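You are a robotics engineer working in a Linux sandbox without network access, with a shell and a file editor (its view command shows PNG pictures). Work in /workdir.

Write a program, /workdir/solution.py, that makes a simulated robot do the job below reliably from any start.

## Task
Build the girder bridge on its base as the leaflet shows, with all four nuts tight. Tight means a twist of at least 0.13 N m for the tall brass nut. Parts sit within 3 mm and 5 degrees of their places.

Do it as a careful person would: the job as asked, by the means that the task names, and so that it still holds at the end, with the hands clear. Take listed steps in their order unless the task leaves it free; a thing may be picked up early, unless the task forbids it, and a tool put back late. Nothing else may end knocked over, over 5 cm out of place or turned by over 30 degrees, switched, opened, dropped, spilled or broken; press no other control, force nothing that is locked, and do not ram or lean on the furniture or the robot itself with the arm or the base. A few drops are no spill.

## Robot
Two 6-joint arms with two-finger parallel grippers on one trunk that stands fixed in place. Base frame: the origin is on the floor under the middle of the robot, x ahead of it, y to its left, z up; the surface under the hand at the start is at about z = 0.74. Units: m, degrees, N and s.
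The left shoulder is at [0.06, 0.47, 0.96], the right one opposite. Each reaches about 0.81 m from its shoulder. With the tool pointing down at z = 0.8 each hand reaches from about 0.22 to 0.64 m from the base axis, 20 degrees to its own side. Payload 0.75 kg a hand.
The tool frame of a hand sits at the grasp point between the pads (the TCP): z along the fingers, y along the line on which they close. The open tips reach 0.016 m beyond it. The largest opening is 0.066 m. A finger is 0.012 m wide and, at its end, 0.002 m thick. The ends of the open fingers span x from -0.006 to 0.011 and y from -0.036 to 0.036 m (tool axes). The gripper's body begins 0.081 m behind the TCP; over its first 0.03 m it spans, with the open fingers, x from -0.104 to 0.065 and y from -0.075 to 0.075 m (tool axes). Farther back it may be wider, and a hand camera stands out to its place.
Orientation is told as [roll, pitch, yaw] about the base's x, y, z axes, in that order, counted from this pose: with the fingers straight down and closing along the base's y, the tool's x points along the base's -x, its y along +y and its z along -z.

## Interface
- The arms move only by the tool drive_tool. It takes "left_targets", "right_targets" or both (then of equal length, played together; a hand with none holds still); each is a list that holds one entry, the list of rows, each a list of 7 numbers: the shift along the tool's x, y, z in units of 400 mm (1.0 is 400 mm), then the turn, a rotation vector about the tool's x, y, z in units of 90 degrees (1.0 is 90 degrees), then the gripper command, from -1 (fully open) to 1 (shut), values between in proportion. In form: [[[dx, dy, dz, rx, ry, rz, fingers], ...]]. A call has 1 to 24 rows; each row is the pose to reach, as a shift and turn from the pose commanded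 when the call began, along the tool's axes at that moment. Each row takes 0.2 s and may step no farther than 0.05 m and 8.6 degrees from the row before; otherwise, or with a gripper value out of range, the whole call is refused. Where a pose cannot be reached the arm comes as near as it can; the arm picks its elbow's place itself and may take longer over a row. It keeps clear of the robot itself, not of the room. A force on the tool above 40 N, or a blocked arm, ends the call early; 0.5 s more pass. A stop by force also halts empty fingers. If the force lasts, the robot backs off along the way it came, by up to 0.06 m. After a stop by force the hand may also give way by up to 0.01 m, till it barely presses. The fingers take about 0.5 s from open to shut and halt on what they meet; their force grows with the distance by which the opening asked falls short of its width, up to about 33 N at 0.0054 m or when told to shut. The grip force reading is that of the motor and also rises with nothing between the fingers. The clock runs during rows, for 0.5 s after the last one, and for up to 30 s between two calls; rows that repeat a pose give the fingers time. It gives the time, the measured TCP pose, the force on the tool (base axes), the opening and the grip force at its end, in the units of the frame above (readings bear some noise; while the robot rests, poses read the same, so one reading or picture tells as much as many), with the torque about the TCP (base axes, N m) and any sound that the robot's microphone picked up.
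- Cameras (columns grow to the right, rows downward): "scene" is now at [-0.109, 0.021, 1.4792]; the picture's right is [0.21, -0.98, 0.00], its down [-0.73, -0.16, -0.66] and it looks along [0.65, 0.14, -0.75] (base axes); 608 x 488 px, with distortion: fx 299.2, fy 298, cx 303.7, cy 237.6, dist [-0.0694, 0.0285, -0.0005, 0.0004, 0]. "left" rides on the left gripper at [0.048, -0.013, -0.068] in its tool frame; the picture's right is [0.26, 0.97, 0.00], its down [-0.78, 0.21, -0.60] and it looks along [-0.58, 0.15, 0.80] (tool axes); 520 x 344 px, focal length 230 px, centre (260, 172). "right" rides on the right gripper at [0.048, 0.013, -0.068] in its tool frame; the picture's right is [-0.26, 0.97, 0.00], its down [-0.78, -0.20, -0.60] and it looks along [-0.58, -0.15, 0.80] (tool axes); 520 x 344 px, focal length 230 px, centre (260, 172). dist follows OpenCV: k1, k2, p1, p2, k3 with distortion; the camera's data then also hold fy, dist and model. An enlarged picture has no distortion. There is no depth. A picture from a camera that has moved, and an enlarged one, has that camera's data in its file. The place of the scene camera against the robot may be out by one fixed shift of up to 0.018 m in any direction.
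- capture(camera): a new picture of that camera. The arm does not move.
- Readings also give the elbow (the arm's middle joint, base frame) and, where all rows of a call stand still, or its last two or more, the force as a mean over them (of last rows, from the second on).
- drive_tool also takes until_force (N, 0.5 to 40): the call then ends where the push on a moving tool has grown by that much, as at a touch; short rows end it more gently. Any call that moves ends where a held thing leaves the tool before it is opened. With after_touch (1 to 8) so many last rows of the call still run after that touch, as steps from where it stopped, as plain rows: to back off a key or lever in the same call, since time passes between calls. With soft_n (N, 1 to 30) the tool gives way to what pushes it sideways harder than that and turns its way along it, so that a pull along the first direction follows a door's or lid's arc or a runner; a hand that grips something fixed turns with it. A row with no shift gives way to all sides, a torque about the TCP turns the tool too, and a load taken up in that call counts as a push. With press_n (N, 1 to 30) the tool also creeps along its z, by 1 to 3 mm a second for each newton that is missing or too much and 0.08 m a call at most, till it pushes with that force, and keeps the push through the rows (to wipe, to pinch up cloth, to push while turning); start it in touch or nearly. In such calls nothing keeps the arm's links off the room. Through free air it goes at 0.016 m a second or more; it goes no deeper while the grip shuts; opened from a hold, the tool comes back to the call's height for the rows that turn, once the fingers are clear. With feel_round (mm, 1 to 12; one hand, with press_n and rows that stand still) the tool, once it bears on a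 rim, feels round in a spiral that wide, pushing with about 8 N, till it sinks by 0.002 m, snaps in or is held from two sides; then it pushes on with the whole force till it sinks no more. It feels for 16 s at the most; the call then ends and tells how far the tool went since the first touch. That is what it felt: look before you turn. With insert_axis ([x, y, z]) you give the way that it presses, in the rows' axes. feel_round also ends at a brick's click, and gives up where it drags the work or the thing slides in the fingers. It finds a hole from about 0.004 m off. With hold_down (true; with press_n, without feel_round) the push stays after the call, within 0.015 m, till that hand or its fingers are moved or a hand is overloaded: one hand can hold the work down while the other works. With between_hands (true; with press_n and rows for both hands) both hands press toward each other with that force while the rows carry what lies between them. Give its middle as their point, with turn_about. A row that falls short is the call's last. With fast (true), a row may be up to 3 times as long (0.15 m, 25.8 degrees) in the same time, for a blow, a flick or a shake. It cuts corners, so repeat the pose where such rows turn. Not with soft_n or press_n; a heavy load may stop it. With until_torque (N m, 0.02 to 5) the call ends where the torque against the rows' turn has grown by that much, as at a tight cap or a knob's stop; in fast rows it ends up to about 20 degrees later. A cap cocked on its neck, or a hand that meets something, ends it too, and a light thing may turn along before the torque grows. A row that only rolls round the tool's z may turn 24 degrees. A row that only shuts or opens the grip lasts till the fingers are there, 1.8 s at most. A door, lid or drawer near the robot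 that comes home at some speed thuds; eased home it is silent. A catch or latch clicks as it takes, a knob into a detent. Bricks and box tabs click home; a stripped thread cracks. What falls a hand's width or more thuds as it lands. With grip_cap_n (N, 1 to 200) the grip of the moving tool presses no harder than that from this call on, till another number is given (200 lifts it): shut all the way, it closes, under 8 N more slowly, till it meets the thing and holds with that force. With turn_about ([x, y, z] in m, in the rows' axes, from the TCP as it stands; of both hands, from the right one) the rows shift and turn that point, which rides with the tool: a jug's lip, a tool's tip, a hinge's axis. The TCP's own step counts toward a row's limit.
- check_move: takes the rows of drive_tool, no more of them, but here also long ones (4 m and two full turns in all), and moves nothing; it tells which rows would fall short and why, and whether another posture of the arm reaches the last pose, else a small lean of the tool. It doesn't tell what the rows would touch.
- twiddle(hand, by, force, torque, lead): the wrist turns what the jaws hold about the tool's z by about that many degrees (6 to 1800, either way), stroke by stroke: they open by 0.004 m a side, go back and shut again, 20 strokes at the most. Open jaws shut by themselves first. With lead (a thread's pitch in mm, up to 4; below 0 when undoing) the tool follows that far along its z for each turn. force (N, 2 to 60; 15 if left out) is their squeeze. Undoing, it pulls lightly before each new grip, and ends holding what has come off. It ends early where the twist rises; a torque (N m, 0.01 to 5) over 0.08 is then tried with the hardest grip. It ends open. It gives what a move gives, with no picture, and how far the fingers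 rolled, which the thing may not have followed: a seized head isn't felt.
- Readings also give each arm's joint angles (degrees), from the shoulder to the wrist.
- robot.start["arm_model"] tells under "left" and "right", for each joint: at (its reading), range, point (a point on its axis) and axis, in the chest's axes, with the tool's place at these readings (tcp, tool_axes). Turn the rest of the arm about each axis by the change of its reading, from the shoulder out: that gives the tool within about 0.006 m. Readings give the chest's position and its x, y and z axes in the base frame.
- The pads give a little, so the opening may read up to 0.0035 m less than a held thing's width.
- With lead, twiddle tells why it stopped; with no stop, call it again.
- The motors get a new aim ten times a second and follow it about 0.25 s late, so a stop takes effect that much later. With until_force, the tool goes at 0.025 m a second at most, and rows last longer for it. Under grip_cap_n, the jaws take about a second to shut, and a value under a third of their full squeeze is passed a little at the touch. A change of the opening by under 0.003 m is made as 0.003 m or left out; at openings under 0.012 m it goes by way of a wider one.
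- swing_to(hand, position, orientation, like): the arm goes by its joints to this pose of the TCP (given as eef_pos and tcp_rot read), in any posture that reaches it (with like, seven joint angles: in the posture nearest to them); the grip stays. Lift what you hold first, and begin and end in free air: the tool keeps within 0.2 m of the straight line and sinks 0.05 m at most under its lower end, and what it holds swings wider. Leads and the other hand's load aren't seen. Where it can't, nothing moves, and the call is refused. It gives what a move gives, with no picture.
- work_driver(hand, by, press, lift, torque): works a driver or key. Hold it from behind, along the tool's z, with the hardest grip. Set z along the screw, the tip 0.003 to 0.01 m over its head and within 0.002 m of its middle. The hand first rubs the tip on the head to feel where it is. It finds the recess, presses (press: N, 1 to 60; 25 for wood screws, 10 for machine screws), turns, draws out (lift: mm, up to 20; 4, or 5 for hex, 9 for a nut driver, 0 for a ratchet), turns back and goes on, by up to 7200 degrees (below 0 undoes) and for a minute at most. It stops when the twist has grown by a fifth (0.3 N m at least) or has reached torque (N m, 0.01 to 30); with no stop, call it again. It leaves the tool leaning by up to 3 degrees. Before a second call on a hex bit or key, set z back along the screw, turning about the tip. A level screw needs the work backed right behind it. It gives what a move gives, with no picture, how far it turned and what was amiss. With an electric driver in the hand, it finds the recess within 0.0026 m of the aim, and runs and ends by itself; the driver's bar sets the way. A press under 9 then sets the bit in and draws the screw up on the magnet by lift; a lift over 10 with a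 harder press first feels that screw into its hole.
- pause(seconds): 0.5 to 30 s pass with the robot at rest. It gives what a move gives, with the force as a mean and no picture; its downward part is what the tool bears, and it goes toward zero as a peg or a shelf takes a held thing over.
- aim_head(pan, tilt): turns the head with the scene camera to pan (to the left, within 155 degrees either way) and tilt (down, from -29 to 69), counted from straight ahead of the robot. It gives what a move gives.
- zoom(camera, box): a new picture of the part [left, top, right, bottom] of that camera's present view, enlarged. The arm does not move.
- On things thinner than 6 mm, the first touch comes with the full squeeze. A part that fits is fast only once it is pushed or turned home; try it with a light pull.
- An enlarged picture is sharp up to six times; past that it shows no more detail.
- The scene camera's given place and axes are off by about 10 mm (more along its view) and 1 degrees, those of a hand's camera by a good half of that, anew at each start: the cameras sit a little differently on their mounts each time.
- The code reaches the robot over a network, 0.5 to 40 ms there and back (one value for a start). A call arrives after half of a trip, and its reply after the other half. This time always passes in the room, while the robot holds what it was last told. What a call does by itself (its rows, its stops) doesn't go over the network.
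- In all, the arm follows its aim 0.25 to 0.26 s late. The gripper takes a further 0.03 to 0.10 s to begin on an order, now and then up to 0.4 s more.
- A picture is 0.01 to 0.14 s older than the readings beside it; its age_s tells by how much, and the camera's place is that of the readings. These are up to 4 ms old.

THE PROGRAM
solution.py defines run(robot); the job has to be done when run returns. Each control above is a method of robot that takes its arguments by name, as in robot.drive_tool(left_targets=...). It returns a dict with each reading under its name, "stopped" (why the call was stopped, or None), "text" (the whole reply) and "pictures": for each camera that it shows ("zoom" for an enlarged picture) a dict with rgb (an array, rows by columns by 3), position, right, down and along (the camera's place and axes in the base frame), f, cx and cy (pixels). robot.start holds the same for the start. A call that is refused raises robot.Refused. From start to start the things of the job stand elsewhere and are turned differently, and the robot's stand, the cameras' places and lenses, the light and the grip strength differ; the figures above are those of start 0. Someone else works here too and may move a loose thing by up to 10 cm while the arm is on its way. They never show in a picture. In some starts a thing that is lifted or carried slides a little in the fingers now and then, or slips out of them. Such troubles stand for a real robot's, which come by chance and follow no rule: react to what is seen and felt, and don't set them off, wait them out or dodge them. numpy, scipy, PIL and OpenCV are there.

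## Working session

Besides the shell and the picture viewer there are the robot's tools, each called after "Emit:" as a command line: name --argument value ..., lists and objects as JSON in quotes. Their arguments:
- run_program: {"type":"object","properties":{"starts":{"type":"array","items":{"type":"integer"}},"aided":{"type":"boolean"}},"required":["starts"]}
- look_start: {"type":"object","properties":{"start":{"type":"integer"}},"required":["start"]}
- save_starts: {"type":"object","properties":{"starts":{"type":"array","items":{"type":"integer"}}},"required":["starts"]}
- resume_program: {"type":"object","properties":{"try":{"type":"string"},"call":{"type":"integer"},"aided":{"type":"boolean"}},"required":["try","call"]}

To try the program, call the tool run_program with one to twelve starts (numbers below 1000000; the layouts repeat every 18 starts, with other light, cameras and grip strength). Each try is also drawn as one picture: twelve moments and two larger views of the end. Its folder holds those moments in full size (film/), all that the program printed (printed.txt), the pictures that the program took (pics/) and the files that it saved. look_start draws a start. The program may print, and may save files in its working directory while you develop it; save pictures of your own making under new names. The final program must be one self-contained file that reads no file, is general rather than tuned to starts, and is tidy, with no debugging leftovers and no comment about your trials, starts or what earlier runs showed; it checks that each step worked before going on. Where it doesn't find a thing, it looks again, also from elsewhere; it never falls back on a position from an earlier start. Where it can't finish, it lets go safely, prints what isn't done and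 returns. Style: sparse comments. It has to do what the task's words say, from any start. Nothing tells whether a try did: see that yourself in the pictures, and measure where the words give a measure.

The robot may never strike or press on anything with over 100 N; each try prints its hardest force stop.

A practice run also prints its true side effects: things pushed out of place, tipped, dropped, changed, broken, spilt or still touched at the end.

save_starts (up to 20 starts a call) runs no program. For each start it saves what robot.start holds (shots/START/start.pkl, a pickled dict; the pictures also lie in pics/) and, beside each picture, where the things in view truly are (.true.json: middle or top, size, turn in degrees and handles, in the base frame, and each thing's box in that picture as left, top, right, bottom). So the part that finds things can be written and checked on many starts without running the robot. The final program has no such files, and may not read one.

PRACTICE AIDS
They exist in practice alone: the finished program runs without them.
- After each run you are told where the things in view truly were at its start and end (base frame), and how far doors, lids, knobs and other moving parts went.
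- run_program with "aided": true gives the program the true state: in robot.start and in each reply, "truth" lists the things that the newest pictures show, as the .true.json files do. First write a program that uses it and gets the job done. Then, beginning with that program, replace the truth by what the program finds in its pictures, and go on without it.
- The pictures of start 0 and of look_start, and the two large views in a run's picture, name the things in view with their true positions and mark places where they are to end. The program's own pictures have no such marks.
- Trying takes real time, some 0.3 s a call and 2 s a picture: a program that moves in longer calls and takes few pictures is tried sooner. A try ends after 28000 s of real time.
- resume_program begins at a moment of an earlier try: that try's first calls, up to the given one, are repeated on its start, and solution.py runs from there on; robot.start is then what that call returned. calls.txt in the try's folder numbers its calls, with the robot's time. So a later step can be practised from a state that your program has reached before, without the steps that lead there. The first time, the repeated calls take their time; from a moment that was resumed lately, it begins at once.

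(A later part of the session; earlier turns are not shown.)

```bash
cd /workdir; cat src/c_parts.py src/d_room.py
```

```text
# ---------------------------------------------------------------- the kit and the gripper (mm; origin at the bottom middle, x along the length)

ROD_X, ROD_Y, PIN_X, PITCH, TOP = 101.6, 38.1, 33.87, 12.7, 15.6
BOTH = (-1, 1)
RODS = [(a * ROD_X, b * ROD_Y) for a in BOTH for b in BOTH]
PAD = np.array([2.5, 0, 16]) * MM
# sections of a finger: z, its span in x, and its span in y beyond half the opening
FINGER = np.array([(16, -3.5, 8.5, 0, 2), (-52, -26, 31, 6.5, 26), (-81, -18, 23, 6, 28)])


def fingers(opening):
    half = opening / 2 / MM
    return Shape([(np.vstack([box((x0, x1), (s * (half + y0), s * (half + y1)), (z,)) for z, x0, x1, y0, y1 in FINGER]), 'grey')
                  for s in BOTH], step=50)


def finger_skin():
    points = []
    for z in (16, 13, 9, 4, -2, -9, -17, -26, -35, -44, -52, -62, -72):
        x0, x1, y0, y1 = (np.interp(-z, -FINGER[:, 0], column) for column in FINGER.T[1:])
        points += [(x, y, z, 0.02 * (16 - z)) for x in np.linspace(x0, x1, int((x1 - x0) / 7) + 2) for y in (y0, y1)]
        points += [(x, y, z, 0.02 * (16 - z)) for x in (x0, x1) for y in np.linspace(y0, y1, int((y1 - y0) / 8) + 2)[1:-1]]
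    return np.array(points) * MM


SKIN = finger_skin()
# balls (x, y, z, radius) that fill the rail, the camera, the motor, the depth camera and the wrist
BODY = np.array([(x, y, -92, 12) for x in (-15, 0, 15) for y in range(-66, 67, 12)] + [(54, y, -76, 14) for y in (-13, 0, 13)]
                + [(x, y, -122, 24) for x in (-30, 0) for y in (-15, 15)] + [(x, 0, z, 28) for x in (-65, -90) for z in (-122, -138)]
                + [(0, 0, z, 40) for z in (-160, -185, -210)]) * MM
HAND_BALLS = np.vstack([SKIN, SKIN * [1, -1, 1, 1], BODY])
SLIDES = np.outer(np.repeat([1, -1, 0], [len(SKIN), len(SKIN), len(BODY)]), [0, 1, 0, 0])


def gripper(opening):
    """The gripper as balls (x, y, z, radius) in the tool frame, for each opening."""
    return HAND_BALLS + np.asarray(opening)[..., None, None] / 2 * SLIDES


def slab(length, width, low, high, x=0.0, y=0.0):
    return x, y, (low + high) / 2, length / 2, width / 2, (high - low) / 2, 0


def post(diameter, low, high, x=0.0, y=0.0):
    return x, y, (low + high) / 2, 0, 0, (high - low) / 2, diameter / 2


def pin(foot, top, at=(0, 0), cone=3.5):
    return lathe([(6, foot), (6, top - cone), (3, top)], at, 12), 'grey'


def walls(length, width, low, high, colour):
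    return [(box(length, (s * width / 2, s * (width / 2 - 1.5)), (low, high)), colour) for s in BOTH]


def grips(width, heights, along=(0,), across=(0,), yaws=(0,), fetch=False):
    """Rows of: opening, the pads' place, the yaw of the closing line from the part's y, the lean about it, only to fetch."""
    return [(width, x, y, z + 1.5 * abs(lean) / 45, yaw, lean, fetch)
            for z, x, y, yaw, lean in product(heights, along, across, yaws, np.arange(-45, 46, 15 if fetch else 7.5))]


class Kind:
    """A sort of part: how it looks, the room it takes, its symmetry, how it is held, and its seats (x, y, z, yaw) on the base's top."""

    def __init__(self, name, shape, blocks, symmetry=2, holds=(), seats=(), holes=(), tips=101):
        self.name, self.shape, self.colour = name, shape, shape.solids[0][1]
        self.blocks = np.float32(blocks) * np.float32(MM)
        self.turns = flat(0, 0, 0, np.arange(symmetry) * 2 * np.pi / symmetry)
        self.round = symmetry > 6
        self.seats = [flat(x * MM, y * MM, (TOP + z) * MM, yaw * DEG) for x, y, z, yaw in seats]
        self.holes, self.tips = np.array(holes) * MM, (TOP + tips) * MM
        width, x, y, z, yaw, self.leans, fetch = np.array(holds, float).reshape(-1, 7).T
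        R = spin(2, yaw * DEG) @ spin(1, self.leans * DEG) @ DOWN
        self.grips = pose(R, np.c_[x, y, z] * MM - R @ (PAD * (len(holes) > 1, 1, 1)))
        self.widths, self.firm, self.styles = width * MM, fetch == 0, self.leans + 100 * yaw + 1e5 * fetch
        self.effort = np.square(self.leans / 28) + np.square(x / 18) + 4 * fetch
        body = place(BODY, self.grips)
        self.effort[(self.distance(body[..., :3]) - body[..., 3]).min(1) < 4 * MM] = np.inf

    def distance(self, P):
        d = np.maximum(np.abs(P[..., None, :] - self.blocks[:, :3]) - self.blocks[:, 3:6], 0)
        return np.hypot(np.maximum(np.hypot(d[..., 0], d[..., 1]) - self.blocks[:, 6], 0), d[..., 2]).min(-1)


BASE = Kind(
    'base',
    Shape([(box(270, 116, (TOP - 12, TOP)), 'wood'), (box(124, 112, (TOP, TOP + 0.2)), 'teal')]
          + [pin(TOP, TOP + 102, at, 4.5) for at in RODS], step=2.5),
    [slab(270, 116, 0, TOP)] + [post(6, TOP, TOP + 102, *at) for at in RODS])
PIER = Kind(
    'pier', Shape([(lathe([(21, 0), (22, 0.5), (22, 35.5), (21, 36)], n=36), 'cream')], [(0, 0, 0, 0, 36, 6.7)], 1.5),
    [post(22, 0, 36)], 24, grips(22, (22, 28)), [(x, y, 0, 0) for x, y in RODS], [(0, 0, 0)])
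GIRDER = Kind(
    'girder',
    Shape([(box(101.6, 31.75, (10.5, 12)), 'green'), *walls(101.6, 31.75, 0, 11.8, 'green'), pin(12, 21)],
          [(0, PITCH * (i + 0.5), s * PITCH / 2, 10.5, 12, 4) for i in range(-4, 4) for s in BOTH]
          + [(0, s * ROD_Y, 0, 10.5, 12, 6.5) for s in BOTH]),
    [slab(101.6, 31.75, 0, 12), post(6, 12, 22)], 2,
    grips(31.75, (6,), range(-36, 37, 12)) + grips(6, (15.5,), yaws=range(0, 180, 30), fetch=True),
    [(s * ROD_X, 0, 25.5, 90) for s in BOTH], [(s * ROD_Y, 0, 10.5) for s in BOTH])
DECK = Kind(
    'deck',
    Shape([(box(241.3, 50.8, (0, 1.5)), 'blue'), *walls(241.3, 50.8, 0.2, 12, 'blue')],
          [(0, PITCH * i, PITCH * j, 0, 1.5, 4) for i in range(-9, 10) for j in (-1.5, -0.5, 0.5, 1.5) if abs(i) != 8 or abs(j) > 1]
          + [(0, s * ROD_X, 0, 0, 1.5, 6.5) for s in BOTH], 3),
    [slab(241.3, 50.8, 0, 12)], 2, grips(50.8, (6,), range(-30, 31, 15)), [(0, 0, 37.5, 0)], [(s * ROD_X, 0, 0) for s in BOTH], 46.5)
TRUSS = Kind(
    'truss',
    Shape([(lathe([(14, 0), (14, 52)], (s * ROD_X, 0)), 'red') for s in BOTH]
          + [(box(191, 12, (42, 52)), 'red'), (box(191, 16, (0, 1.5)), 'red'), (box(191, 2, (0.2, 12)), 'red')]
          + [pin(52, 61, (s * PIN_X, 0)) for s in BOTH], [(i, s * ROD_X, 0, 0, 52, 6.8) for i, s in enumerate(BOTH)], 2.5),
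    [slab(217.2, 14, 0, 52)] + [post(6, 52, 62, s * PIN_X) for s in BOTH], 2, grips(12, (45,), range(-30, 31, 15)),
    [(0, s * ROD_Y, 37.5, 0) for s in BOTH], [(s * ROD_X, 0, 0) for s in BOTH])
TIE = Kind(
    'tie',
    Shape([(box(95.25, 19.05, (0, 1.5)), 'yellow'), *walls(44, 19.05, 0.2, 12, 'yellow')],
          [(0, PITCH * i, 0, 0, 1.5, 4) for i in range(-2, 3)] + [(0, s * ROD_Y, 0, 0, 1.5, 6.5) for s in BOTH], 1.5),
    [slab(95.25, 19.05, 0, 1.5), slab(44, 19.05, 0, 12)], 2,
    grips(19.05, (6,), (-12, 0, 12)) + grips(44, (6.5,), across=(-8.8, 8.8), yaws=(90,), fetch=True),
    [(x, 0, 89.5, 90) for x in (-ROD_X, -PIN_X, PIN_X, ROD_X)], [(s * ROD_Y, 0, 0) for s in BOTH])
NUT = Kind(
    'nut', Shape([(lathe([(13, 0), (13, 10)], n=6), 'brass')], [(0, 0, 0, 0, 10, 6.5)], 0.8),
    [post(15, 0, 10)], 6, grips(13, (4.5,)), [(x, y, 91, 0) for x, y in RODS], [(0, 0, 0)])
KIT = (PIER, GIRDER, DECK, TRUSS, TIE, NUT)


# ---------------------------------------------------------------- what stands on the table

AREA = np.array([[0.16, -0.76], [0.92, 0.68]])
CELL, LAYERS = 4 * MM, np.arange(0, 0.3, 8 * MM)
ON_TABLE = sigma((10, 10, 0.7), (0.2, 0.2, 8))


class Part:
    """A part at a pose in the room; once it is seated, `seat` is its pose on the base."""

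    def __init__(self, kind, at):
        self.kind, self.at, self.seat = kind, at, None


class Room:
    def __init__(self):
        self.base, self.parts = None, []
        self.clutter = self.floor = self.safe = None

    def set_base(self, at):
        self.base.at = at
        for part in self.seated():
            part.at = at @ part.seat

    def seated(self):
        return [part for part in self.parts if part.seat is not None]

    def loose(self, kind=None):
        return [part for part in self.parts if part.seat is None and kind in (None, part.kind)]

    def things(self, but=()):
        return [thing for thing in [self.base] + self.parts if thing not in but]

    def cells(self, balls):
        index = np.rint((balls[..., :3] - np.r_[AREA[0], TABLE]) / [CELL, CELL, LAYERS[1]]).astype(int)
        return tuple(np.moveaxis(index.clip(0, np.array(self.clutter.shape) - 1), -1, 0))

    def clutter_gap(self, balls):
        return self.clutter[self.cells(balls)] - balls[..., 3]

    def floor_gap(self, balls):
        return self.floor[self.cells(balls)[:2]]

    def gap(self, balls, but=(), limit=0.03, clutter=True):
        """For each set of balls (x, y, z, radius): the least distance, up to `limit`, to the things and the clutter."""
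        P, radius = np.float32(balls[..., :3].reshape(-1, 3)), np.float32(balls[..., 3].ravel())
        gap = np.minimum(self.clutter_gap(balls).ravel(), limit) if clutter else np.full(len(P), limit)
        low = np.flatnonzero(P[:, 2] - radius < TABLE + 0.12 + limit)
        if len(low):
            reach = radius[low].max() + limit
            span = P[low].min(0) - reach, P[low].max(0) + reach
            for thing in self.things(but):
                corners = apply(thing.at, thing.kind.shape.corners)
                first, last = corners.min(0), corners.max(0)
                if np.all(first < span[1]) and np.all(last > span[0]):
                    near = low[np.all((P[low] > first - reach) & (P[low] < last + reach), 1)]
                    gap[near] = np.minimum(gap[near], thing.kind.distance(apply(np.float32(inv(thing.at)), P[near])) - radius[near])
        return gap.reshape(balls.shape[:-1]).min(-1)

    def covered(self, pic, cam, but=(), more=()):
        """The pixels that known things cover."""
        bodies = [(thing.kind.shape, thing.at) for thing in self.things(but) if thing] + list(more)
        return np.uint8(paint(pic, cam, bodies, whole=True)[0] >= 0)

    def screens(self, but=()):
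        return [(thing.kind.shape, [thing.at], 0.5 * MM) for thing in self.things(but) if thing]

    def support(self, xy):
        """The height of the surface under a point."""
        local = apply(inv(self.base.at), np.r_[xy[:2], TABLE])
        return TABLE + TOP * MM * np.all(np.abs(local[:2]) < BASE.shape.high[:2])

    def find_base(self, pic, cam):
        """Places the base, with what is built on it, by the scene picture; gives the camera's corrected pose."""
        built = [(BASE.shape, np.eye(4))] + [(part.kind.shape, part.seat) for part in self.seated()]
        nothing = np.zeros(pic.sat.shape, np.uint8)
        if self.base:
            centres = [self.base.at[:3, 3] + (x, y, 0) for x in (-0.08, 0, 0.08) for y in (-0.08, 0, 0.08)]
        else:
            _, _, stats, middles = cv2.connectedComponentsWithStats(np.uint8(pic.likeness(NAMES.index('teal')) > 0.5))
            centres = [pic.ground(cam, middles[1 + k], TABLE + TOP * MM) for k in np.argsort(-stats[1:, 4])[:3]]
        yaws = heading(self.base.at) + np.arange(-60, 61, 4) * DEG if self.base else np.arange(-180, 0, 4) * DEG
        tries = [match(pic, cam, built, flat(x, y, TABLE, yaws), nothing, 0.045) for x, y, _ in centres]
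        score, at = max(tries, key=lambda t: t[0], default=(0, None))
        if score < 0.4:
            raise Trouble('the base is not to be seen')
        bodies = {n: (shape, ['base', seat]) for n, (shape, seat) in enumerate(built)}
        free = {'base': sigma((20, 20, 0.01), (0.01, 0.01, 5)), 'camera': sigma(0.01, 0.01) if self.base else sigma((8, 8, 15), 1)}
        poses, _, seen = fit([(pic, ['camera'])], bodies, [], {'base': at, 'camera': cam}, free, (12, 8, 6, 4, 3, 2, 2))
        if seen[0] < 0.55:
            raise Trouble('the base is not to be seen clearly')
        self.base = self.base or Part(BASE, at)
        self.set_base(poses['base'])
        return poses['camera']

    def find_parts(self, pic, cam, kind, count, blind=()):
        """Adds up to `count` loose parts of a kind that the picture shows and the room does not list yet."""
        shape, tried, found = kind.shape, {}, []
        step = 2 * np.pi if kind.round else min(15 * DEG, 5 * MM / shape.radius)
        yaws = np.arange(0, 2 * np.pi / len(kind.turns), step)
        while len(found) < count:
            known = self.covered(pic, cam, more=blind)
            mask = np.uint8(pic.likeness(kind.colour) > 0.5) & (1 - cv2.dilate(known, np.ones((3, 3))))
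            _, _, stats, middles = cv2.connectedComponentsWithStats(cv2.morphologyEx(mask, cv2.MORPH_CLOSE, np.ones((3, 3))))
            offers = []
            for stat, middle in zip(stats[1:], middles[1:]):
                if stat[4] < 20:
                    continue
                key = tuple(stat)
                if key not in tried:
                    tried[key] = self.try_blob(pic, cam, kind, yaws, middle, stat[4], known, blind)
                offers.append(key)
            best = max(offers, key=lambda key: tried[key][0], default=None)
            if best is None or tried[best][0] < 1.25:
                break
            found.append(Part(kind, tried[best][1]))
            self.parts.append(found[-1])
            tried = {key: offer for key, offer in tried.items() if offer[0] < 0.5}
        return found

    def try_blob(self, pic, cam, kind, yaws, middle, area, known, blind):
        shape = kind.shape
        x, y, _ = pic.ground(cam, middle, TABLE + shape.middle[2])
        if np.hypot(*(self.base.at[:2, 3] - (x, y))) > 0.62 or not np.all((AREA[0] < (x, y)) & ((x, y) < AREA[1])):
            return 0, None
        guesses = flat(x, y, self.support((x, y)), yaws)
        if not 0.2 < area / max((paint(pic, cam, [(shape, guesses[0])])[0] == kind.colour).sum(), 1) < 4:
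            return 0, None
        score, at = match(pic, cam, [(shape, np.eye(4))], guesses, known, 0.006 + 0.4 * shape.radius)
        if score < 0.35:
            return 0, None
        screens = self.screens() + [(other, [T], 3 * MM) for other, T in blind]
        poses, _, seen = fit([(pic, [cam])], {0: (shape, ['part'])}, screens, {'part': at}, {'part': ON_TABLE}, (5, 3, 2, 1.5))
        x, y, _ = poses['part'][:3, 3]
        at = flat(x, y, self.support((x, y)), heading(poses['part']))
        core = apply(at, kind.blocks[0, :3] + np.outer((-0.8, 0, 0.8), kind.blocks[0, 3:6] * (1, 0, 0)))
        return (score + seen[0], at) if self.gap(np.c_[core, np.zeros(3)], clutter=False) > MM else (0, None)

    def refine(self, pic, cam):
        """Corrects the scene camera by all that stands upright on the table."""
        things = dict(enumerate([self.base] + self.loose()))
        free = {n: sigma((20, 20, 0.01), (0.01, 0.01, 5)) for n in map(str, things)}
        poses = {str(n): thing.at for n, thing in things.items()}
        bodies = {n: (thing.kind.shape, [str(n)]) for n, thing in things.items()}
        poses, _, _ = fit([(pic, ['camera'])], bodies, [], dict(poses, camera=cam), dict(free, camera=sigma((6, 6, 15), 1)), (2, 2, 2))
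        for n, thing in things.items():
            thing.at = poses[str(n)]
        return poses['camera']

    def map_clutter(self, pic, cam):
        """Bounds, by their silhouettes, the things on the table that are no part of the job."""
        light = np.log(cv2.GaussianBlur(pic.rgb.mean(2), (0, 0), 1.0) + 15)
        rough = np.hypot(cv2.Sobel(light, -1, 1, 0), cv2.Sobel(light, -1, 0, 1)) / 8 * pic.f / 1000
        covered = self.covered(pic, cam)
        known, around = (cv2.dilate(covered, np.ones((n, n))) > 0 for n in (15, 41))
        light -= np.median(light[around & ~known])
        busy = np.uint8((rough > 0.04) | (cv2.blur(pic.sat, (3, 3)) > 0.2) | (light < -0.6))
        count, regions = cv2.connectedComponents(1 - cv2.dilate(busy, np.ones((3, 3))), connectivity=4)
        border = np.bincount(regions[around], minlength=count)
        plain = (border > 100) & (np.abs(np.bincount(regions[around], light[around], count)) < 0.2 * border)
        table = plain[regions] & (regions > 0)
        for thing in self.parts:
            outline = pic.project(apply(inv(cam) @ thing.at, thing.kind.shape.corners))
            known |= cv2.fillConvexPoly(np.zeros_like(busy), cv2.convexHull(np.int32(outline)), 1) > 0
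        foreign = cv2.morphologyEx(np.uint8(~table & ~known), cv2.MORPH_OPEN, np.ones((7, 7)))
        X, Y = np.meshgrid(*[np.arange(a, b, CELL) for a, b in AREA.T], indexing='ij')

        def seen(mask, height):
            uv = pic.project(apply(inv(cam), np.dstack([X, Y, np.full_like(X, TABLE + height)])))
            return cv2.remap(np.uint8(mask), np.float32(uv), None, cv2.INTER_NEAREST, borderMode=cv2.BORDER_REPLICATE) > 0

        top = cv2.fillConvexPoly(np.zeros(X.shape, np.uint8), cv2.convexHull(cv2.findNonZero(np.uint8(seen(table, 0)))), 1) > 0
        solid = np.logical_and.accumulate([top & seen(foreign, height) for height in LAYERS]).transpose(1, 2, 0)
        solid[..., 0] = solid[..., 1]
        solid[Y < min(thing.at[1, 3] for thing in self.things()) - 0.01] &= LAYERS < 0.04  # past the table's end, the wall would pass for a thing
        self.clutter = np.float32(ndimage.distance_transform_edt(~solid, sampling=(CELL, CELL, LAYERS[1])))
        self.floor = np.float32(ndimage.distance_transform_edt(top & ~seen(foreign, 0), sampling=CELL))
        if self.safe is None:  # whatever lies between things that stand on the table is table
            self.safe = ConvexHull(np.vstack([apply(thing.at, thing.kind.shape.corners * (0.9, 1, 1))[:, :2] for thing in self.things()])).equations
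```

```bash
cd /workdir; cat src/e_arm.py src/f_plan.py
```

```text
# ---------------------------------------------------------------- one arm: calibration, moves, looks

OPEN = 0.066
# joint offsets, the arm's stand and the camera's mount
ERROR_SIGMA = np.r_[np.array([0.7, 0.7, 1.2, 3, 2, 2]) * DEG, sigma((20, 20, 10), (0.8, 0.8, 1.5)), sigma((5, 5, 8), 1)]
SHOULDER = np.eye(6)[1]
# what the soft joints need on top of a posture: on the way, at the end of a stroke down, and further for going up again
SAG, LAG, REVERSE = np.array([(0, -1.1, -0.7, 0, 0, 0), (0.18, -0.5, -0.15, 0, -0.15, -0.16), (0, -1.2, -0.8, 0, 0.4, 0)]) * DEG


def strain(q, least_elbow=30):
    """How awkward a posture is; infinite where the arm cannot hold it well."""
    q = np.nan_to_num(q / DEG, nan=999)
    possible = np.all((q > (-120, -70, least_elbow, -160, 12, -163)) & (q < (120, 68, 165, 160, 120, 163)), -1)
    cost = np.square(np.maximum(42 - q[..., 2], 0) / 9) + np.square(np.maximum(32 - q[..., 4], 0) / 14)
    cost += np.square(q[..., 3] / 110) + np.square(q[..., 5] / 200)
    return np.where(possible, cost, np.inf)


class Arm:
    def __init__(self, robot, room, name):
        self.robot, self.room, self.name = robot, room, name
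        self.side = 1 if name == 'left' else -1
        self.reply, self.opening, self.held, self.grip = robot.start, OPEN, None, None
        self.told_mount = inv(self.told_tool()) @ Picture(robot.start['pictures'][name]).told
        self.q = self.aim = inverse(self.told_tool(), self.side)
        self.adrift, self.parked, self.calibrated, self.bias = True, False, False, LAG
        self.set_error(np.zeros(18))

    def set_error(self, error):
        S = pose(p=shoulder(self.side))
        self.error, self.stand, self.mount = error, S @ nudge(error[6:12]) @ inv(S), self.told_mount @ nudge(error[12:])

    def told_tool(self):
        return pose(Rot.from_euler('xyz', self.reply[self.name + '_tcp_rot'], degrees=True).as_matrix() @ DOWN, self.reply[self.name + '_eef_pos'])

    def tool(self, q=None):
        """Where the tool truly is at these readings."""
        return self.stand @ forward((self.q if q is None else q) + self.error[:6], self.side)

    def joints(self, T):
        return inverse(inv(self.stand) @ T, self.side) - self.error[:6]

    def width(self):
        return self.reply[self.name + '_grip_width']

    def balls(self, T):
        local = gripper(self.width() if self.held else self.opening)
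        if self.held:
            skin = apply(self.grip, self.held.kind.shape.skin)
            local = np.vstack([local, np.c_[skin, np.zeros(len(skin))]])
        return place(local, T)

    def gap(self, T):
        balls = self.balls(T)
        return np.minimum(self.room.gap(balls, [self.held]), (balls[..., 2] - balls[..., 3]).min(-1) - TABLE)

    def note(self, reply):
        self.reply, self.parked = reply, False
        self.q = inverse(self.told_tool(), self.side)

    def drive(self, rows, opening=None):
        """Runs through rows of joint angles."""
        self.opening = self.opening if opening is None else float(np.clip(opening, 0, OPEN))
        if not np.all(np.isfinite(rows)):
            raise Trouble('a pose is out of reach')
        way = np.array([self.aim, *rows])
        rows = [q for a, b, n in zip(way, way[1:], self.steps(way, 0.047)) for q in np.linspace(a, b, int(0.95 * n) + 2)[1:]]
        for k in range(0, len(rows), 24):
            moves = offset(inv(forward(self.aim, self.side)) @ forward(np.array(rows[k:k + 24]), self.side))
            moves = np.c_[moves[:, :3] / 0.4, moves[:, 3:] / (90 * DEG), np.full(len(moves), 1 - 2 * self.opening / OPEN)]
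            self.note(self.robot.drive_tool(**{self.name + '_targets': [moves.tolist()]}))
            if self.reply['stopped'] or 'out of reach' in self.reply['text']:
                self.aim, self.adrift = self.q, True
                raise Trouble(f'the {self.name} arm was stopped: {self.reply["stopped"] or "out of reach"}')
            self.aim = rows[k:k + 24][-1]

    def steps(self, q, step):
        """How many rows it takes from each posture to the next."""
        T = forward(q, self.side)
        d = offset(inv(T[:-1]) @ T[1:])
        return np.max([np.linalg.norm(d[:, :3], axis=1) / step, np.linalg.norm(d[:, 3:], axis=1) / (7.5 * DEG), np.abs(np.diff(q, axis=0)).max(1) / (10 * DEG)], 0)

    def rows(self, waypoints, step=0.04):
        """Rows from waypoint to waypoint that ease in and out."""
        waypoints = np.array(waypoints)
        q = np.vstack([waypoints[:1]] + [np.linspace(a, b, 13)[1:] for a, b in zip(waypoints, waypoints[1:])])
        length = np.r_[0, np.cumsum(1e-6 + self.steps(q, step))]
        pace = np.ones(int(length[-1]) + 2)
        pace[[0, -1]] = 0.5
        marks = np.cumsum(pace) / pace.sum() * length[-1]
        return list(np.stack([np.interp(marks, length, column) for column in q.T], 1))

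    def climb(self, q, count):
        """Postures 2 cm apart, straight up from q; near full reach, by the shoulder alone."""
        path = [q]
        for _ in range(count):
            higher = self.joints(up(0.02) @ self.tool(path[-1]))
            if not (np.isfinite(strain(higher, min(q[2] / DEG - 4, 30))) and np.abs(higher - path[-1]).max() < 20 * DEG):
                higher = path[-1] - [0, 0.02 / np.linalg.norm((self.tool(path[-1])[:3, 3] - shoulder(self.side))[:2]), 0, 0, 0, 0]
            path.append(higher)
        return path

    def travel(self, goal, opening=None):
        """Goes to these joint angles by the lowest way that clears everything."""
        if not np.all(np.isfinite(goal)):
            raise Trouble('a pose is out of reach')
        self.opening = self.opening if opening is None else min(opening, OPEN)
        ends = self.climb(self.q, 16), self.climb(goal, 16)
        heights = [self.tool(np.array(path))[:, 2, 3] for path in ends]
        best = (-np.inf, 0, 0)
        for level in np.arange(min(heights[0][0], heights[1][0]), TABLE + 0.34, 0.02):
            i, j = (min(np.searchsorted(h, level - 0.005), 16) for h in heights)
            count = int(np.abs(ends[0][i] - ends[1][j]).max() / (2 * DEG)) + 2
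            gap = self.gap(self.tool(np.linspace(ends[0][i], ends[1][j], min(count, 50)))).min()
            best = max(best, (gap - 0.02 * level, i, j))
            if gap > 0.018:
                break
        _, i, j = best
        ends = np.array(ends) + SAG
        rows = self.rows(ends[0][:i + 1], 0.03) + [ends[0][i]] if i else []
        if self.adrift:
            self.drive(rows)
            self.sync(ends[0][i])
            rows = []
        rows += self.rows([ends[0][i], ends[1][j]])
        self.drive(rows + ([ends[1][j]] * 2 + self.rows(ends[1][j::-1], 0.025) if j else []))

    def sync(self, q):
        """Commands a pose outright, so that it is known again what the rows count from."""
        T = forward(q, self.side)
        self.note(self.robot.swing_to(hand=self.name, position=T[:3, 3].tolist(), like=self.reply[self.name + '_joint angles'],
                                      orientation=Rot.from_matrix(T[:3, :3] @ DOWN).as_euler('xyz', degrees=True).tolist()))
        self.aim, self.adrift = q, False

    def park(self):
        if not self.parked:
            q = inverse(pose(DOWN, (0.27, 0.47 * self.side, 1.04)), self.side)
            if self.room.base:
                self.travel(q)
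            else:
                self.sync(q)
            self.parked = True

    def stroke(self, target):
        """Comes down to a pose, always in the same way, so that the joints' friction leaves the same error."""
        outward = (target[:3, 3] - shoulder(self.side)) * (1, 1, 0)
        across = np.cross((0, 0, self.side), outward / np.linalg.norm(outward))

        def at(height, aside=0.0, lift=0.0):
            T = pose(spin(2, aside * self.side * 3 * DEG) @ target[:3, :3], target[:3, 3] + aside * 8 * MM * across + (0, 0, height))
            return self.joints(T) - SHOULDER * lift * DEG

        top, aside = next(((h, a) for h, a in ((0.012, 1), (0.012, -1), (0.024, 1), (0.012, 0.5), (0.04, 1), (0.06, 1))
                           if np.all(np.isfinite(at(h, a))) and self.gap(self.tool(at(h, a, 0.7))) > 4 * MM), (0.012, 0.3))
        way = [at(top, aside, 2.5), at(top, aside / 2, 1.5), at(top, 0, 0.6)] + [at(h) for h in np.arange(top, 0.011, -0.008)]
        way = np.array(way + [at(h * MM) for h in (10, 8, 6, 4, 2, 0)]) + self.bias
        if not np.all(np.isfinite(way)) or np.abs(way - self.aim).max() > 40 * DEG:
            raise Trouble('a pose is out of reach')
        self.drive(self.rows([self.aim, way[0]], 0.03)[1:] + list(way))
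        self.target = target

    def learn(self, attempt):
        self.bias = self.bias + max(1 / (1 + attempt / 2), 0.4) * (self.joints(self.target) - self.q)

    def shift(self, rise, step=2 * MM):
        """Goes on from the last stroke, straight down or up."""
        way = up(np.linspace(0, rise, int(abs(rise) / step) + 2)[1:]) @ self.target
        q = self.joints(way)
        q = q[np.isfinite(strain(q, 12))] if rise > 0 else q
        self.drive(list(q + self.bias + REVERSE * (rise > 0)))
        self.target = way[-1]

    def sink(self, height, give, step=2 * MM):
        """Goes on down to a height, unless the tool is held up by more than `give`; tells how far above it ends."""
        while True:
            left, behind = self.tool()[2, 3] - (height, self.target[2, 3])
            if left < MM or behind > give:
                return left
            self.shift(-min(left, 0.024, give + 0.012 - behind), step)

    def stir(self, radius, yaw=0.0):
        """Works the tool round in a small circle, so that what it presses on a pin's tip can slip over it."""
        t = np.arange(9) * np.pi / 4
        way = pose(spin(2, yaw * np.sin(1.5 * t)) @ self.target[:3, :3], self.target[:3, 3] + radius * np.c_[np.cos(t), np.sin(t), 0 * t])
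        self.drive(list(self.joints(np.array([*way, self.target])) + self.bias))

    def set_fingers(self, opening):
        self.drive([self.aim] * 2, opening)
        return self.width()

    def look(self, points=None, closest=4.0):
        """A picture from the hand: the whole view, or the part of it that holds these points."""
        if points is None:
            data = self.robot.capture(camera=self.name)['pictures'][self.name]
        else:
            whole = self.robot.start['pictures'][self.name]
            size = np.array(whole['rgb'].shape[1::-1], float)
            P = apply(inv(self.tool() @ self.mount), points)
            uv = (whole['f'] * P[:, :2] / np.maximum(P[:, 2:], 0.01) + (whole['cx'], whole['cy'])).clip(0, size)
            half = size / 2 * np.clip((np.ptp(uv, axis=0) / size).max() * 1.15, 1 / closest, 0.9)
            middle = ((uv.min(0) + uv.max(0)) / 2).clip(half, size - half)
            data = self.robot.zoom(camera=self.name, box=[*map(float, middle - half), *map(float, middle + half)])['pictures']['zoom']
        pic = Picture(data, None if points is None else self.grey)
        pic.q = self.q = inverse(pic.told @ inv(self.told_mount), self.side)
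        pic.tool = self.tool()
        pic.cam = pic.tool @ self.mount
        pic.fingers = fingers(self.width())
        return pic

    def viewpoints(self, spots, distances, tilts):
        """Safe postures from which the camera sees these spots beside the fingers."""
        sight = self.mount[:3, :3] @ [0, -0.32, 0.95]
        level = Rot.align_vectors([(0, 0, 1)], [sight])[0].as_matrix()
        poses = []
        for spot in spots:
            ahead = np.arctan2(*(spot - shoulder(self.side))[1::-1])
            for distance, tilt, turn, roll in product(distances, tilts, (-45, 0, 45), range(-150, 151, 50)):
                R = spin(2, ahead + turn * DEG) @ spin(1, -tilt * DEG) @ DOWN @ spin(2, roll * DEG) @ level
                poses.append(pose(R, spot - R @ (self.mount[:3, 3] + distance * sight)))
        poses = np.array(poses)
        q = self.joints(poses)
        good = (strain(q) < 2.5) & (poses[:, 2, 3] > TABLE + 0.16) & (poses[:, 2, 2] < -0.55) & (poses[:, 1, 3] * self.side > -0.2)
        good[good] = self.gap(poses[good]) > 0.029
        return q[good]

    def sight_base(self, pic):
        """The camera's true pose by the base in its picture, with its covariance, or None."""
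        base = self.room.base.at
        x, y = np.meshgrid(np.linspace(-0.13, 0.13, 27), np.linspace(-0.055, 0.055, 12))
        P = apply(inv(pic.cam) @ base, np.c_[x.ravel(), y.ravel(), np.full(x.size, TOP * MM)])
        turns = np.array([(a, b, 0) for a in np.arange(-15, 16, 1.5) for b in np.arange(-15, 16, 1.5)]) * DEG
        uv = pic.project(P @ Rot.from_rotvec(turns).as_matrix())
        teal, wood = (sample(pic.likeness(NAMES.index(name)), uv) for name in ('teal', 'wood'))
        turn = turns[np.where(np.abs(x.ravel()) < 0.062, 2 * teal, wood).sum(1).argmax()]
        screens = [(pic.fingers, [pic.tool], 5 * MM)] + self.room.screens([self.room.base])
        fits = [fit([(pic, ['camera'])], {0: (BASE.shape, [base])}, screens, {'camera': pic.cam @ nudge(np.r_[0, 0, 0, turn[:2], roll * DEG])},
                    {'camera': sigma(20, 6)}, (20, 15, 10, 8, 6, 4, 3, 2, 1)) for roll in (-5, 0, 5)]
        poses, spread, seen = max(fits, key=lambda f: f[2][0])
        return (poses['camera'], spread['camera']) if seen[0] > 0.6 else None

    def calibrate(self):
        """Fits joint offsets, stand and camera mount to views of the base from many sides; gives the pictures."""
        base = self.room.base.at
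        spots = apply(base, np.array([(x, 0, 0.03) for x in (-0.06, 0, 0.06)]))
        for distances in ((0.22, 0.28), (0.28, 0.34), (0.34, 0.42), (0.42, 0.5)):
            offers = self.viewpoints(spots, distances, (10, 25, 40, 52, 62))
            if len(offers) >= 60:
                break
        if len(offers) < 10:
            raise Trouble(f'the {self.name} camera cannot get a view of the base')
        spread = offers * (3, 2, 1, 1, 1.3, 0.7)
        chosen = [strain(offers).argmin()]
        while len(chosen) < 10:
            chosen.append(np.linalg.norm(spread[:, None] - spread[chosen], axis=2).min(1).argmax())
        sights, pictures = [], []
        while chosen:
            k = chosen.pop(np.abs(offers[chosen] - self.aim).max(1).argmin())
            self.travel(offers[k])
            self.drive([self.aim])
            pictures.append(self.look())
            sight = self.sight_base(pictures[-1])
            if sight:
                sights.append((self.q, sight[0], np.linalg.cholesky(np.linalg.inv(sight[1] + np.diag(sigma(0.3, 0.06) ** 2))).T))
        if len(sights) < 6:
            raise Trouble(f'the {self.name} camera saw the base too seldom')
        q, cameras, weights = map(np.array, zip(*sights))

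        def misses(error):
            self.set_error(error)
            return np.r_[np.einsum('nij,nj->ni', weights, offset(inv(cameras) @ self.tool(q) @ self.mount)).ravel(), error / ERROR_SIGMA]

        solution = least_squares(misses, np.zeros(18), x_scale=ERROR_SIGMA, loss='soft_l1')
        if np.median(np.abs(misses(solution.x))) > 2:
            self.set_error(np.zeros(18))
            raise Trouble(f'the views of the {self.name} camera do not agree')
        self.calibrated, self.grey = True, np.median([pic.grey for pic in pictures], 0)
        for pic in pictures:
            pic.tool = self.tool(pic.q)
            pic.cam = pic.tool @ self.mount
        return pictures


# ---------------------------------------------------------------- choosing grips and places to set things down

HOVER = 7 * MM
RELAY = 3


class Hold:
    """A way to hold a part at a pose: how wide the fingers may open there, and how far above it they must let go."""

    def __init__(self, cost, at, opening, drop):
        self.cost, self.at, self.opening, self.drop = cost, at, opening, drop


class Move:
    def __init__(self, arm, part, grip, pick, put, seat=None):
        self.arm, self.part, self.grip, self.pick, self.put, self.seat = arm, part, grip, pick, put, seat
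        self.cost = pick.cost + put.cost + part.kind.effort[grip]


def entry(kind, seat):
    """How far above its seat a part's holes meet the tips that they go over."""
    tips = (TOP + 98.5) * MM if kind is TIE and abs(seat[0, 3]) < 0.05 else kind.tips
    return tips - seat[2, 3] - kind.holes[0, 2]


class Planner:
    def __init__(self, room, arms):
        self.room, self.arms = room, arms

    def reach(self, arm, kind, at, grips, rise, least_elbow):
        """The strain of holding a part at each pose, by grip and by turn of the part."""
        T = (at[..., None, :, :] @ kind.turns)[..., None, :, :, :] @ kind.grips[grips, None]
        return np.maximum(strain(arm.joints(T), least_elbow), strain(arm.joints(up(rise) @ T), least_elbow - 3)), T

    def holds(self, arm, kind, at, rise, but=(), grips=None, drops=(0,), least_elbow=30):
        """For each grip that works, the best way to hold a part at a pose."""
        grips = np.arange(len(kind.grips)) if grips is None else np.array(grips, int)
        cost, T = self.reach(arm, kind, at, grips, rise, least_elbow)
        g, turn = np.nonzero(np.isfinite(cost + kind.effort[grips, None]))
        best = {}
        for drop, spare in product(drops, (7 * MM, 4 * MM)):
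            extra = drop / 0.012 + (spare < 5 * MM) * 0.5
            worth = np.array([grips[a] not in best or best[grips[a]].cost > cost[a, b] + extra for a, b in zip(g, turn)], bool)
            if not worth.any():
                continue
            a, b = g[worth], turn[worth]
            opening = np.minimum(kind.widths[grips[a]] + 2 * spare, OPEN)
            balls = place(gripper(opening), up(drop) @ T[a, b])
            gap = self.room.gap(balls, but, 7 * MM, clutter=False)
            total = cost[a, b] + extra + np.square((7 * MM - gap) / (3.5 * MM)) + 4 * (self.room.clutter_gap(balls).min(-1) < 2 * MM)
            for k in np.flatnonzero((gap > 1.5 * MM) & (balls[..., 2].min(-1) > TABLE + MM)):
                if grips[a[k]] not in best or total[k] < best[grips[a[k]]].cost:
                    best[grips[a[k]]] = Hold(total[k], at @ kind.turns[b[k]], opening[k], drop)
        return best

    def picks(self, arm, part, but=()):
        return self.holds(arm, part.kind, part.at, 0.04, [part, *but], least_elbow=20)

    def puts(self, arm, kind, seat, but=(), base=None, grips=None):
        drops = (0, 0.01, 0.02, 0.03) if kind is PIER else (0,) if kind is NUT else (0, 0.005)
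        if grips is None:
            grips = np.flatnonzero(kind.leans == 0 if kind is NUT else kind.firm)
        return self.holds(arm, kind, (self.room.base.at if base is None else base) @ seat, entry(kind, seat) + 0.02, but, grips, drops)

    def to_seat(self, parts, seats):
        """The best next move that brings one of the parts to, or nearer to, one of the seats."""
        kind = parts[0].kind
        picks = {(arm, part): self.picks(arm, part) for arm in self.arms for part in parts}
        puts = {(arm, n): self.puts(arm, kind, seat) for arm in self.arms for n, seat in enumerate(seats)}
        moves = [Move(arm, part, grip, picks[arm, part][grip], put, seats[n]) for (arm, n), holds in puts.items()
                 for part in parts for grip, put in holds.items() if grip in picks[arm, part]]
        best = min(moves, key=lambda move: move.cost, default=None)
        if best and best.cost < 7:
            return best
        onward = self.table(kind, [(arm, holds) for (arm, _), holds in puts.items()])
        for part in sorted(parts, key=lambda p: self.table(kind, [(arm, picks[arm, p]) for arm in self.arms]).min()):
            relay = self.aside(part, onward)
            if relay:
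                return relay if best is None or relay.cost + RELAY < best.cost else best
        return best

    def table(self, kind, found):
        """The least cost by arm and grip, from (arm, holds) pairs."""
        cost = np.full((len(self.arms), len(kind.grips)), np.inf)
        for arm, holds in found:
            for grip, hold in holds.items():
                cost[self.arms.index(arm), grip] = min(cost[self.arms.index(arm), grip], hold.cost)
        return cost

    def spots(self, part, avoid):
        """Poses on the free table, or on the bare base, where a part can stand well clear of everything."""
        kind, room = part.kind, self.room
        yaws = np.arange(0, 2 * np.pi / len(kind.turns) - 0.01, 22.5 * DEG)
        x, y, yaw = np.array(list(product(np.arange(*AREA[:, 0], 0.015), np.arange(*AREA[:, 1], 0.02), yaws))).T
        at = flat(x, y, TABLE, yaw)
        foot = kind.shape.skin[kind.shape.skin[:, 2] < 2 * MM]
        ends = apply(at, foot[[foot[:, 0].argmin(), foot[:, 0].argmax()]])
        at = at[(ends[..., :2] @ room.safe[:, :2].T + room.safe[:, 2] < 0).all((1, 2))]
        foot = np.c_[foot, np.zeros(len(foot))][::len(foot) // 16 + 1]
        balls = place(foot, at)
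        at = at[(room.gap(balls, [part], clutter=False) > 0.016) & (room.floor_gap(balls).min(-1) > 0.012)]
        if avoid:
            at = at[~avoid(place(foot, at))]
        if kind in (PIER, GIRDER):
            x, y, yaw = np.array(list(product((-0.04, -0.02, 0, 0.02, 0.04), (-0.03, -0.015, 0, 0.015, 0.03), yaws))).T
            on_base = flat(x, y, TOP * MM, yaw)
            on_base = room.base.at @ on_base[np.abs(place(foot, on_base)[..., 1]).max(1) < 0.055]
            at = np.concatenate([at, on_base[room.gap(place(foot, up(0.02) @ on_base), [part], clutter=False) > 0.016]])
        return at

    def aside(self, part, onward=None, avoid=None):
        """A move to a free spot from where the part gets on best, given the cost of its last move by arm and grip."""
        kind = part.kind
        picks = [self.picks(arm, part) for arm in self.arms]
        first = self.table(kind, zip(self.arms, picks)) + kind.effort
        last = kind.effort + (np.zeros_like(first) if onward is None else onward)
        spots = self.spots(part, avoid)
        if not (np.isfinite(first).any() and np.isfinite(last).any() and len(spots)):
            return None
        grips = set()
        for style, cost in product(np.unique(kind.styles), (*first, *last, kind.effort)):
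            alike = np.flatnonzero(kind.styles == style)
            grips.add(alike[(cost[alike] + 1e-3 * kind.effort[alike]).clip(0, 1e3).argmin()])
        grips = sorted(grips)
        first, last = first[:, grips], last[:, grips]
        there = np.array([[self.reach(arm, kind, spots, [grip], 0.04, 24)[0].min((1, 2)) for grip in grips] for arm in self.arms])
        way = 3 * np.linalg.norm(spots[:, :2, 3] - part.at[:2, 3], axis=1)
        checked, doubt = {}, np.zeros(len(spots))
        for _ in range(80):
            rest = (there + last[..., None]).min((0, 1))
            hop = (there + doubt + rest).min(2) + kind.effort[grips] + 2 * RELAY
            total = first[..., None] + there + way + doubt + np.minimum(rest, (there + hop[..., None]).min((0, 1)))
            a, g, k = np.unravel_index(total.argmin(), total.shape)
            if not np.isfinite(total[a, g, k]):
                break
            if k in checked:
                move = Move(self.arms[a], part, grips[g], picks[a][grips[g]], checked[k][a][grips[g]])
                move.cost = total[a, g, k]
                return move
            checked[k] = [self.holds(arm, kind, spots[k], 0.04, [part], grips, least_elbow=24) for arm in self.arms]
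            there[..., k] = self.table(kind, zip(self.arms, checked[k]))[:, grips]
            doubt += 0.15 + 0.3 * (np.linalg.norm(spots[:, :2, 3] - spots[k, :2, 3], axis=1) < 0.025)
            doubt[list(checked)] = 0
        return None
```

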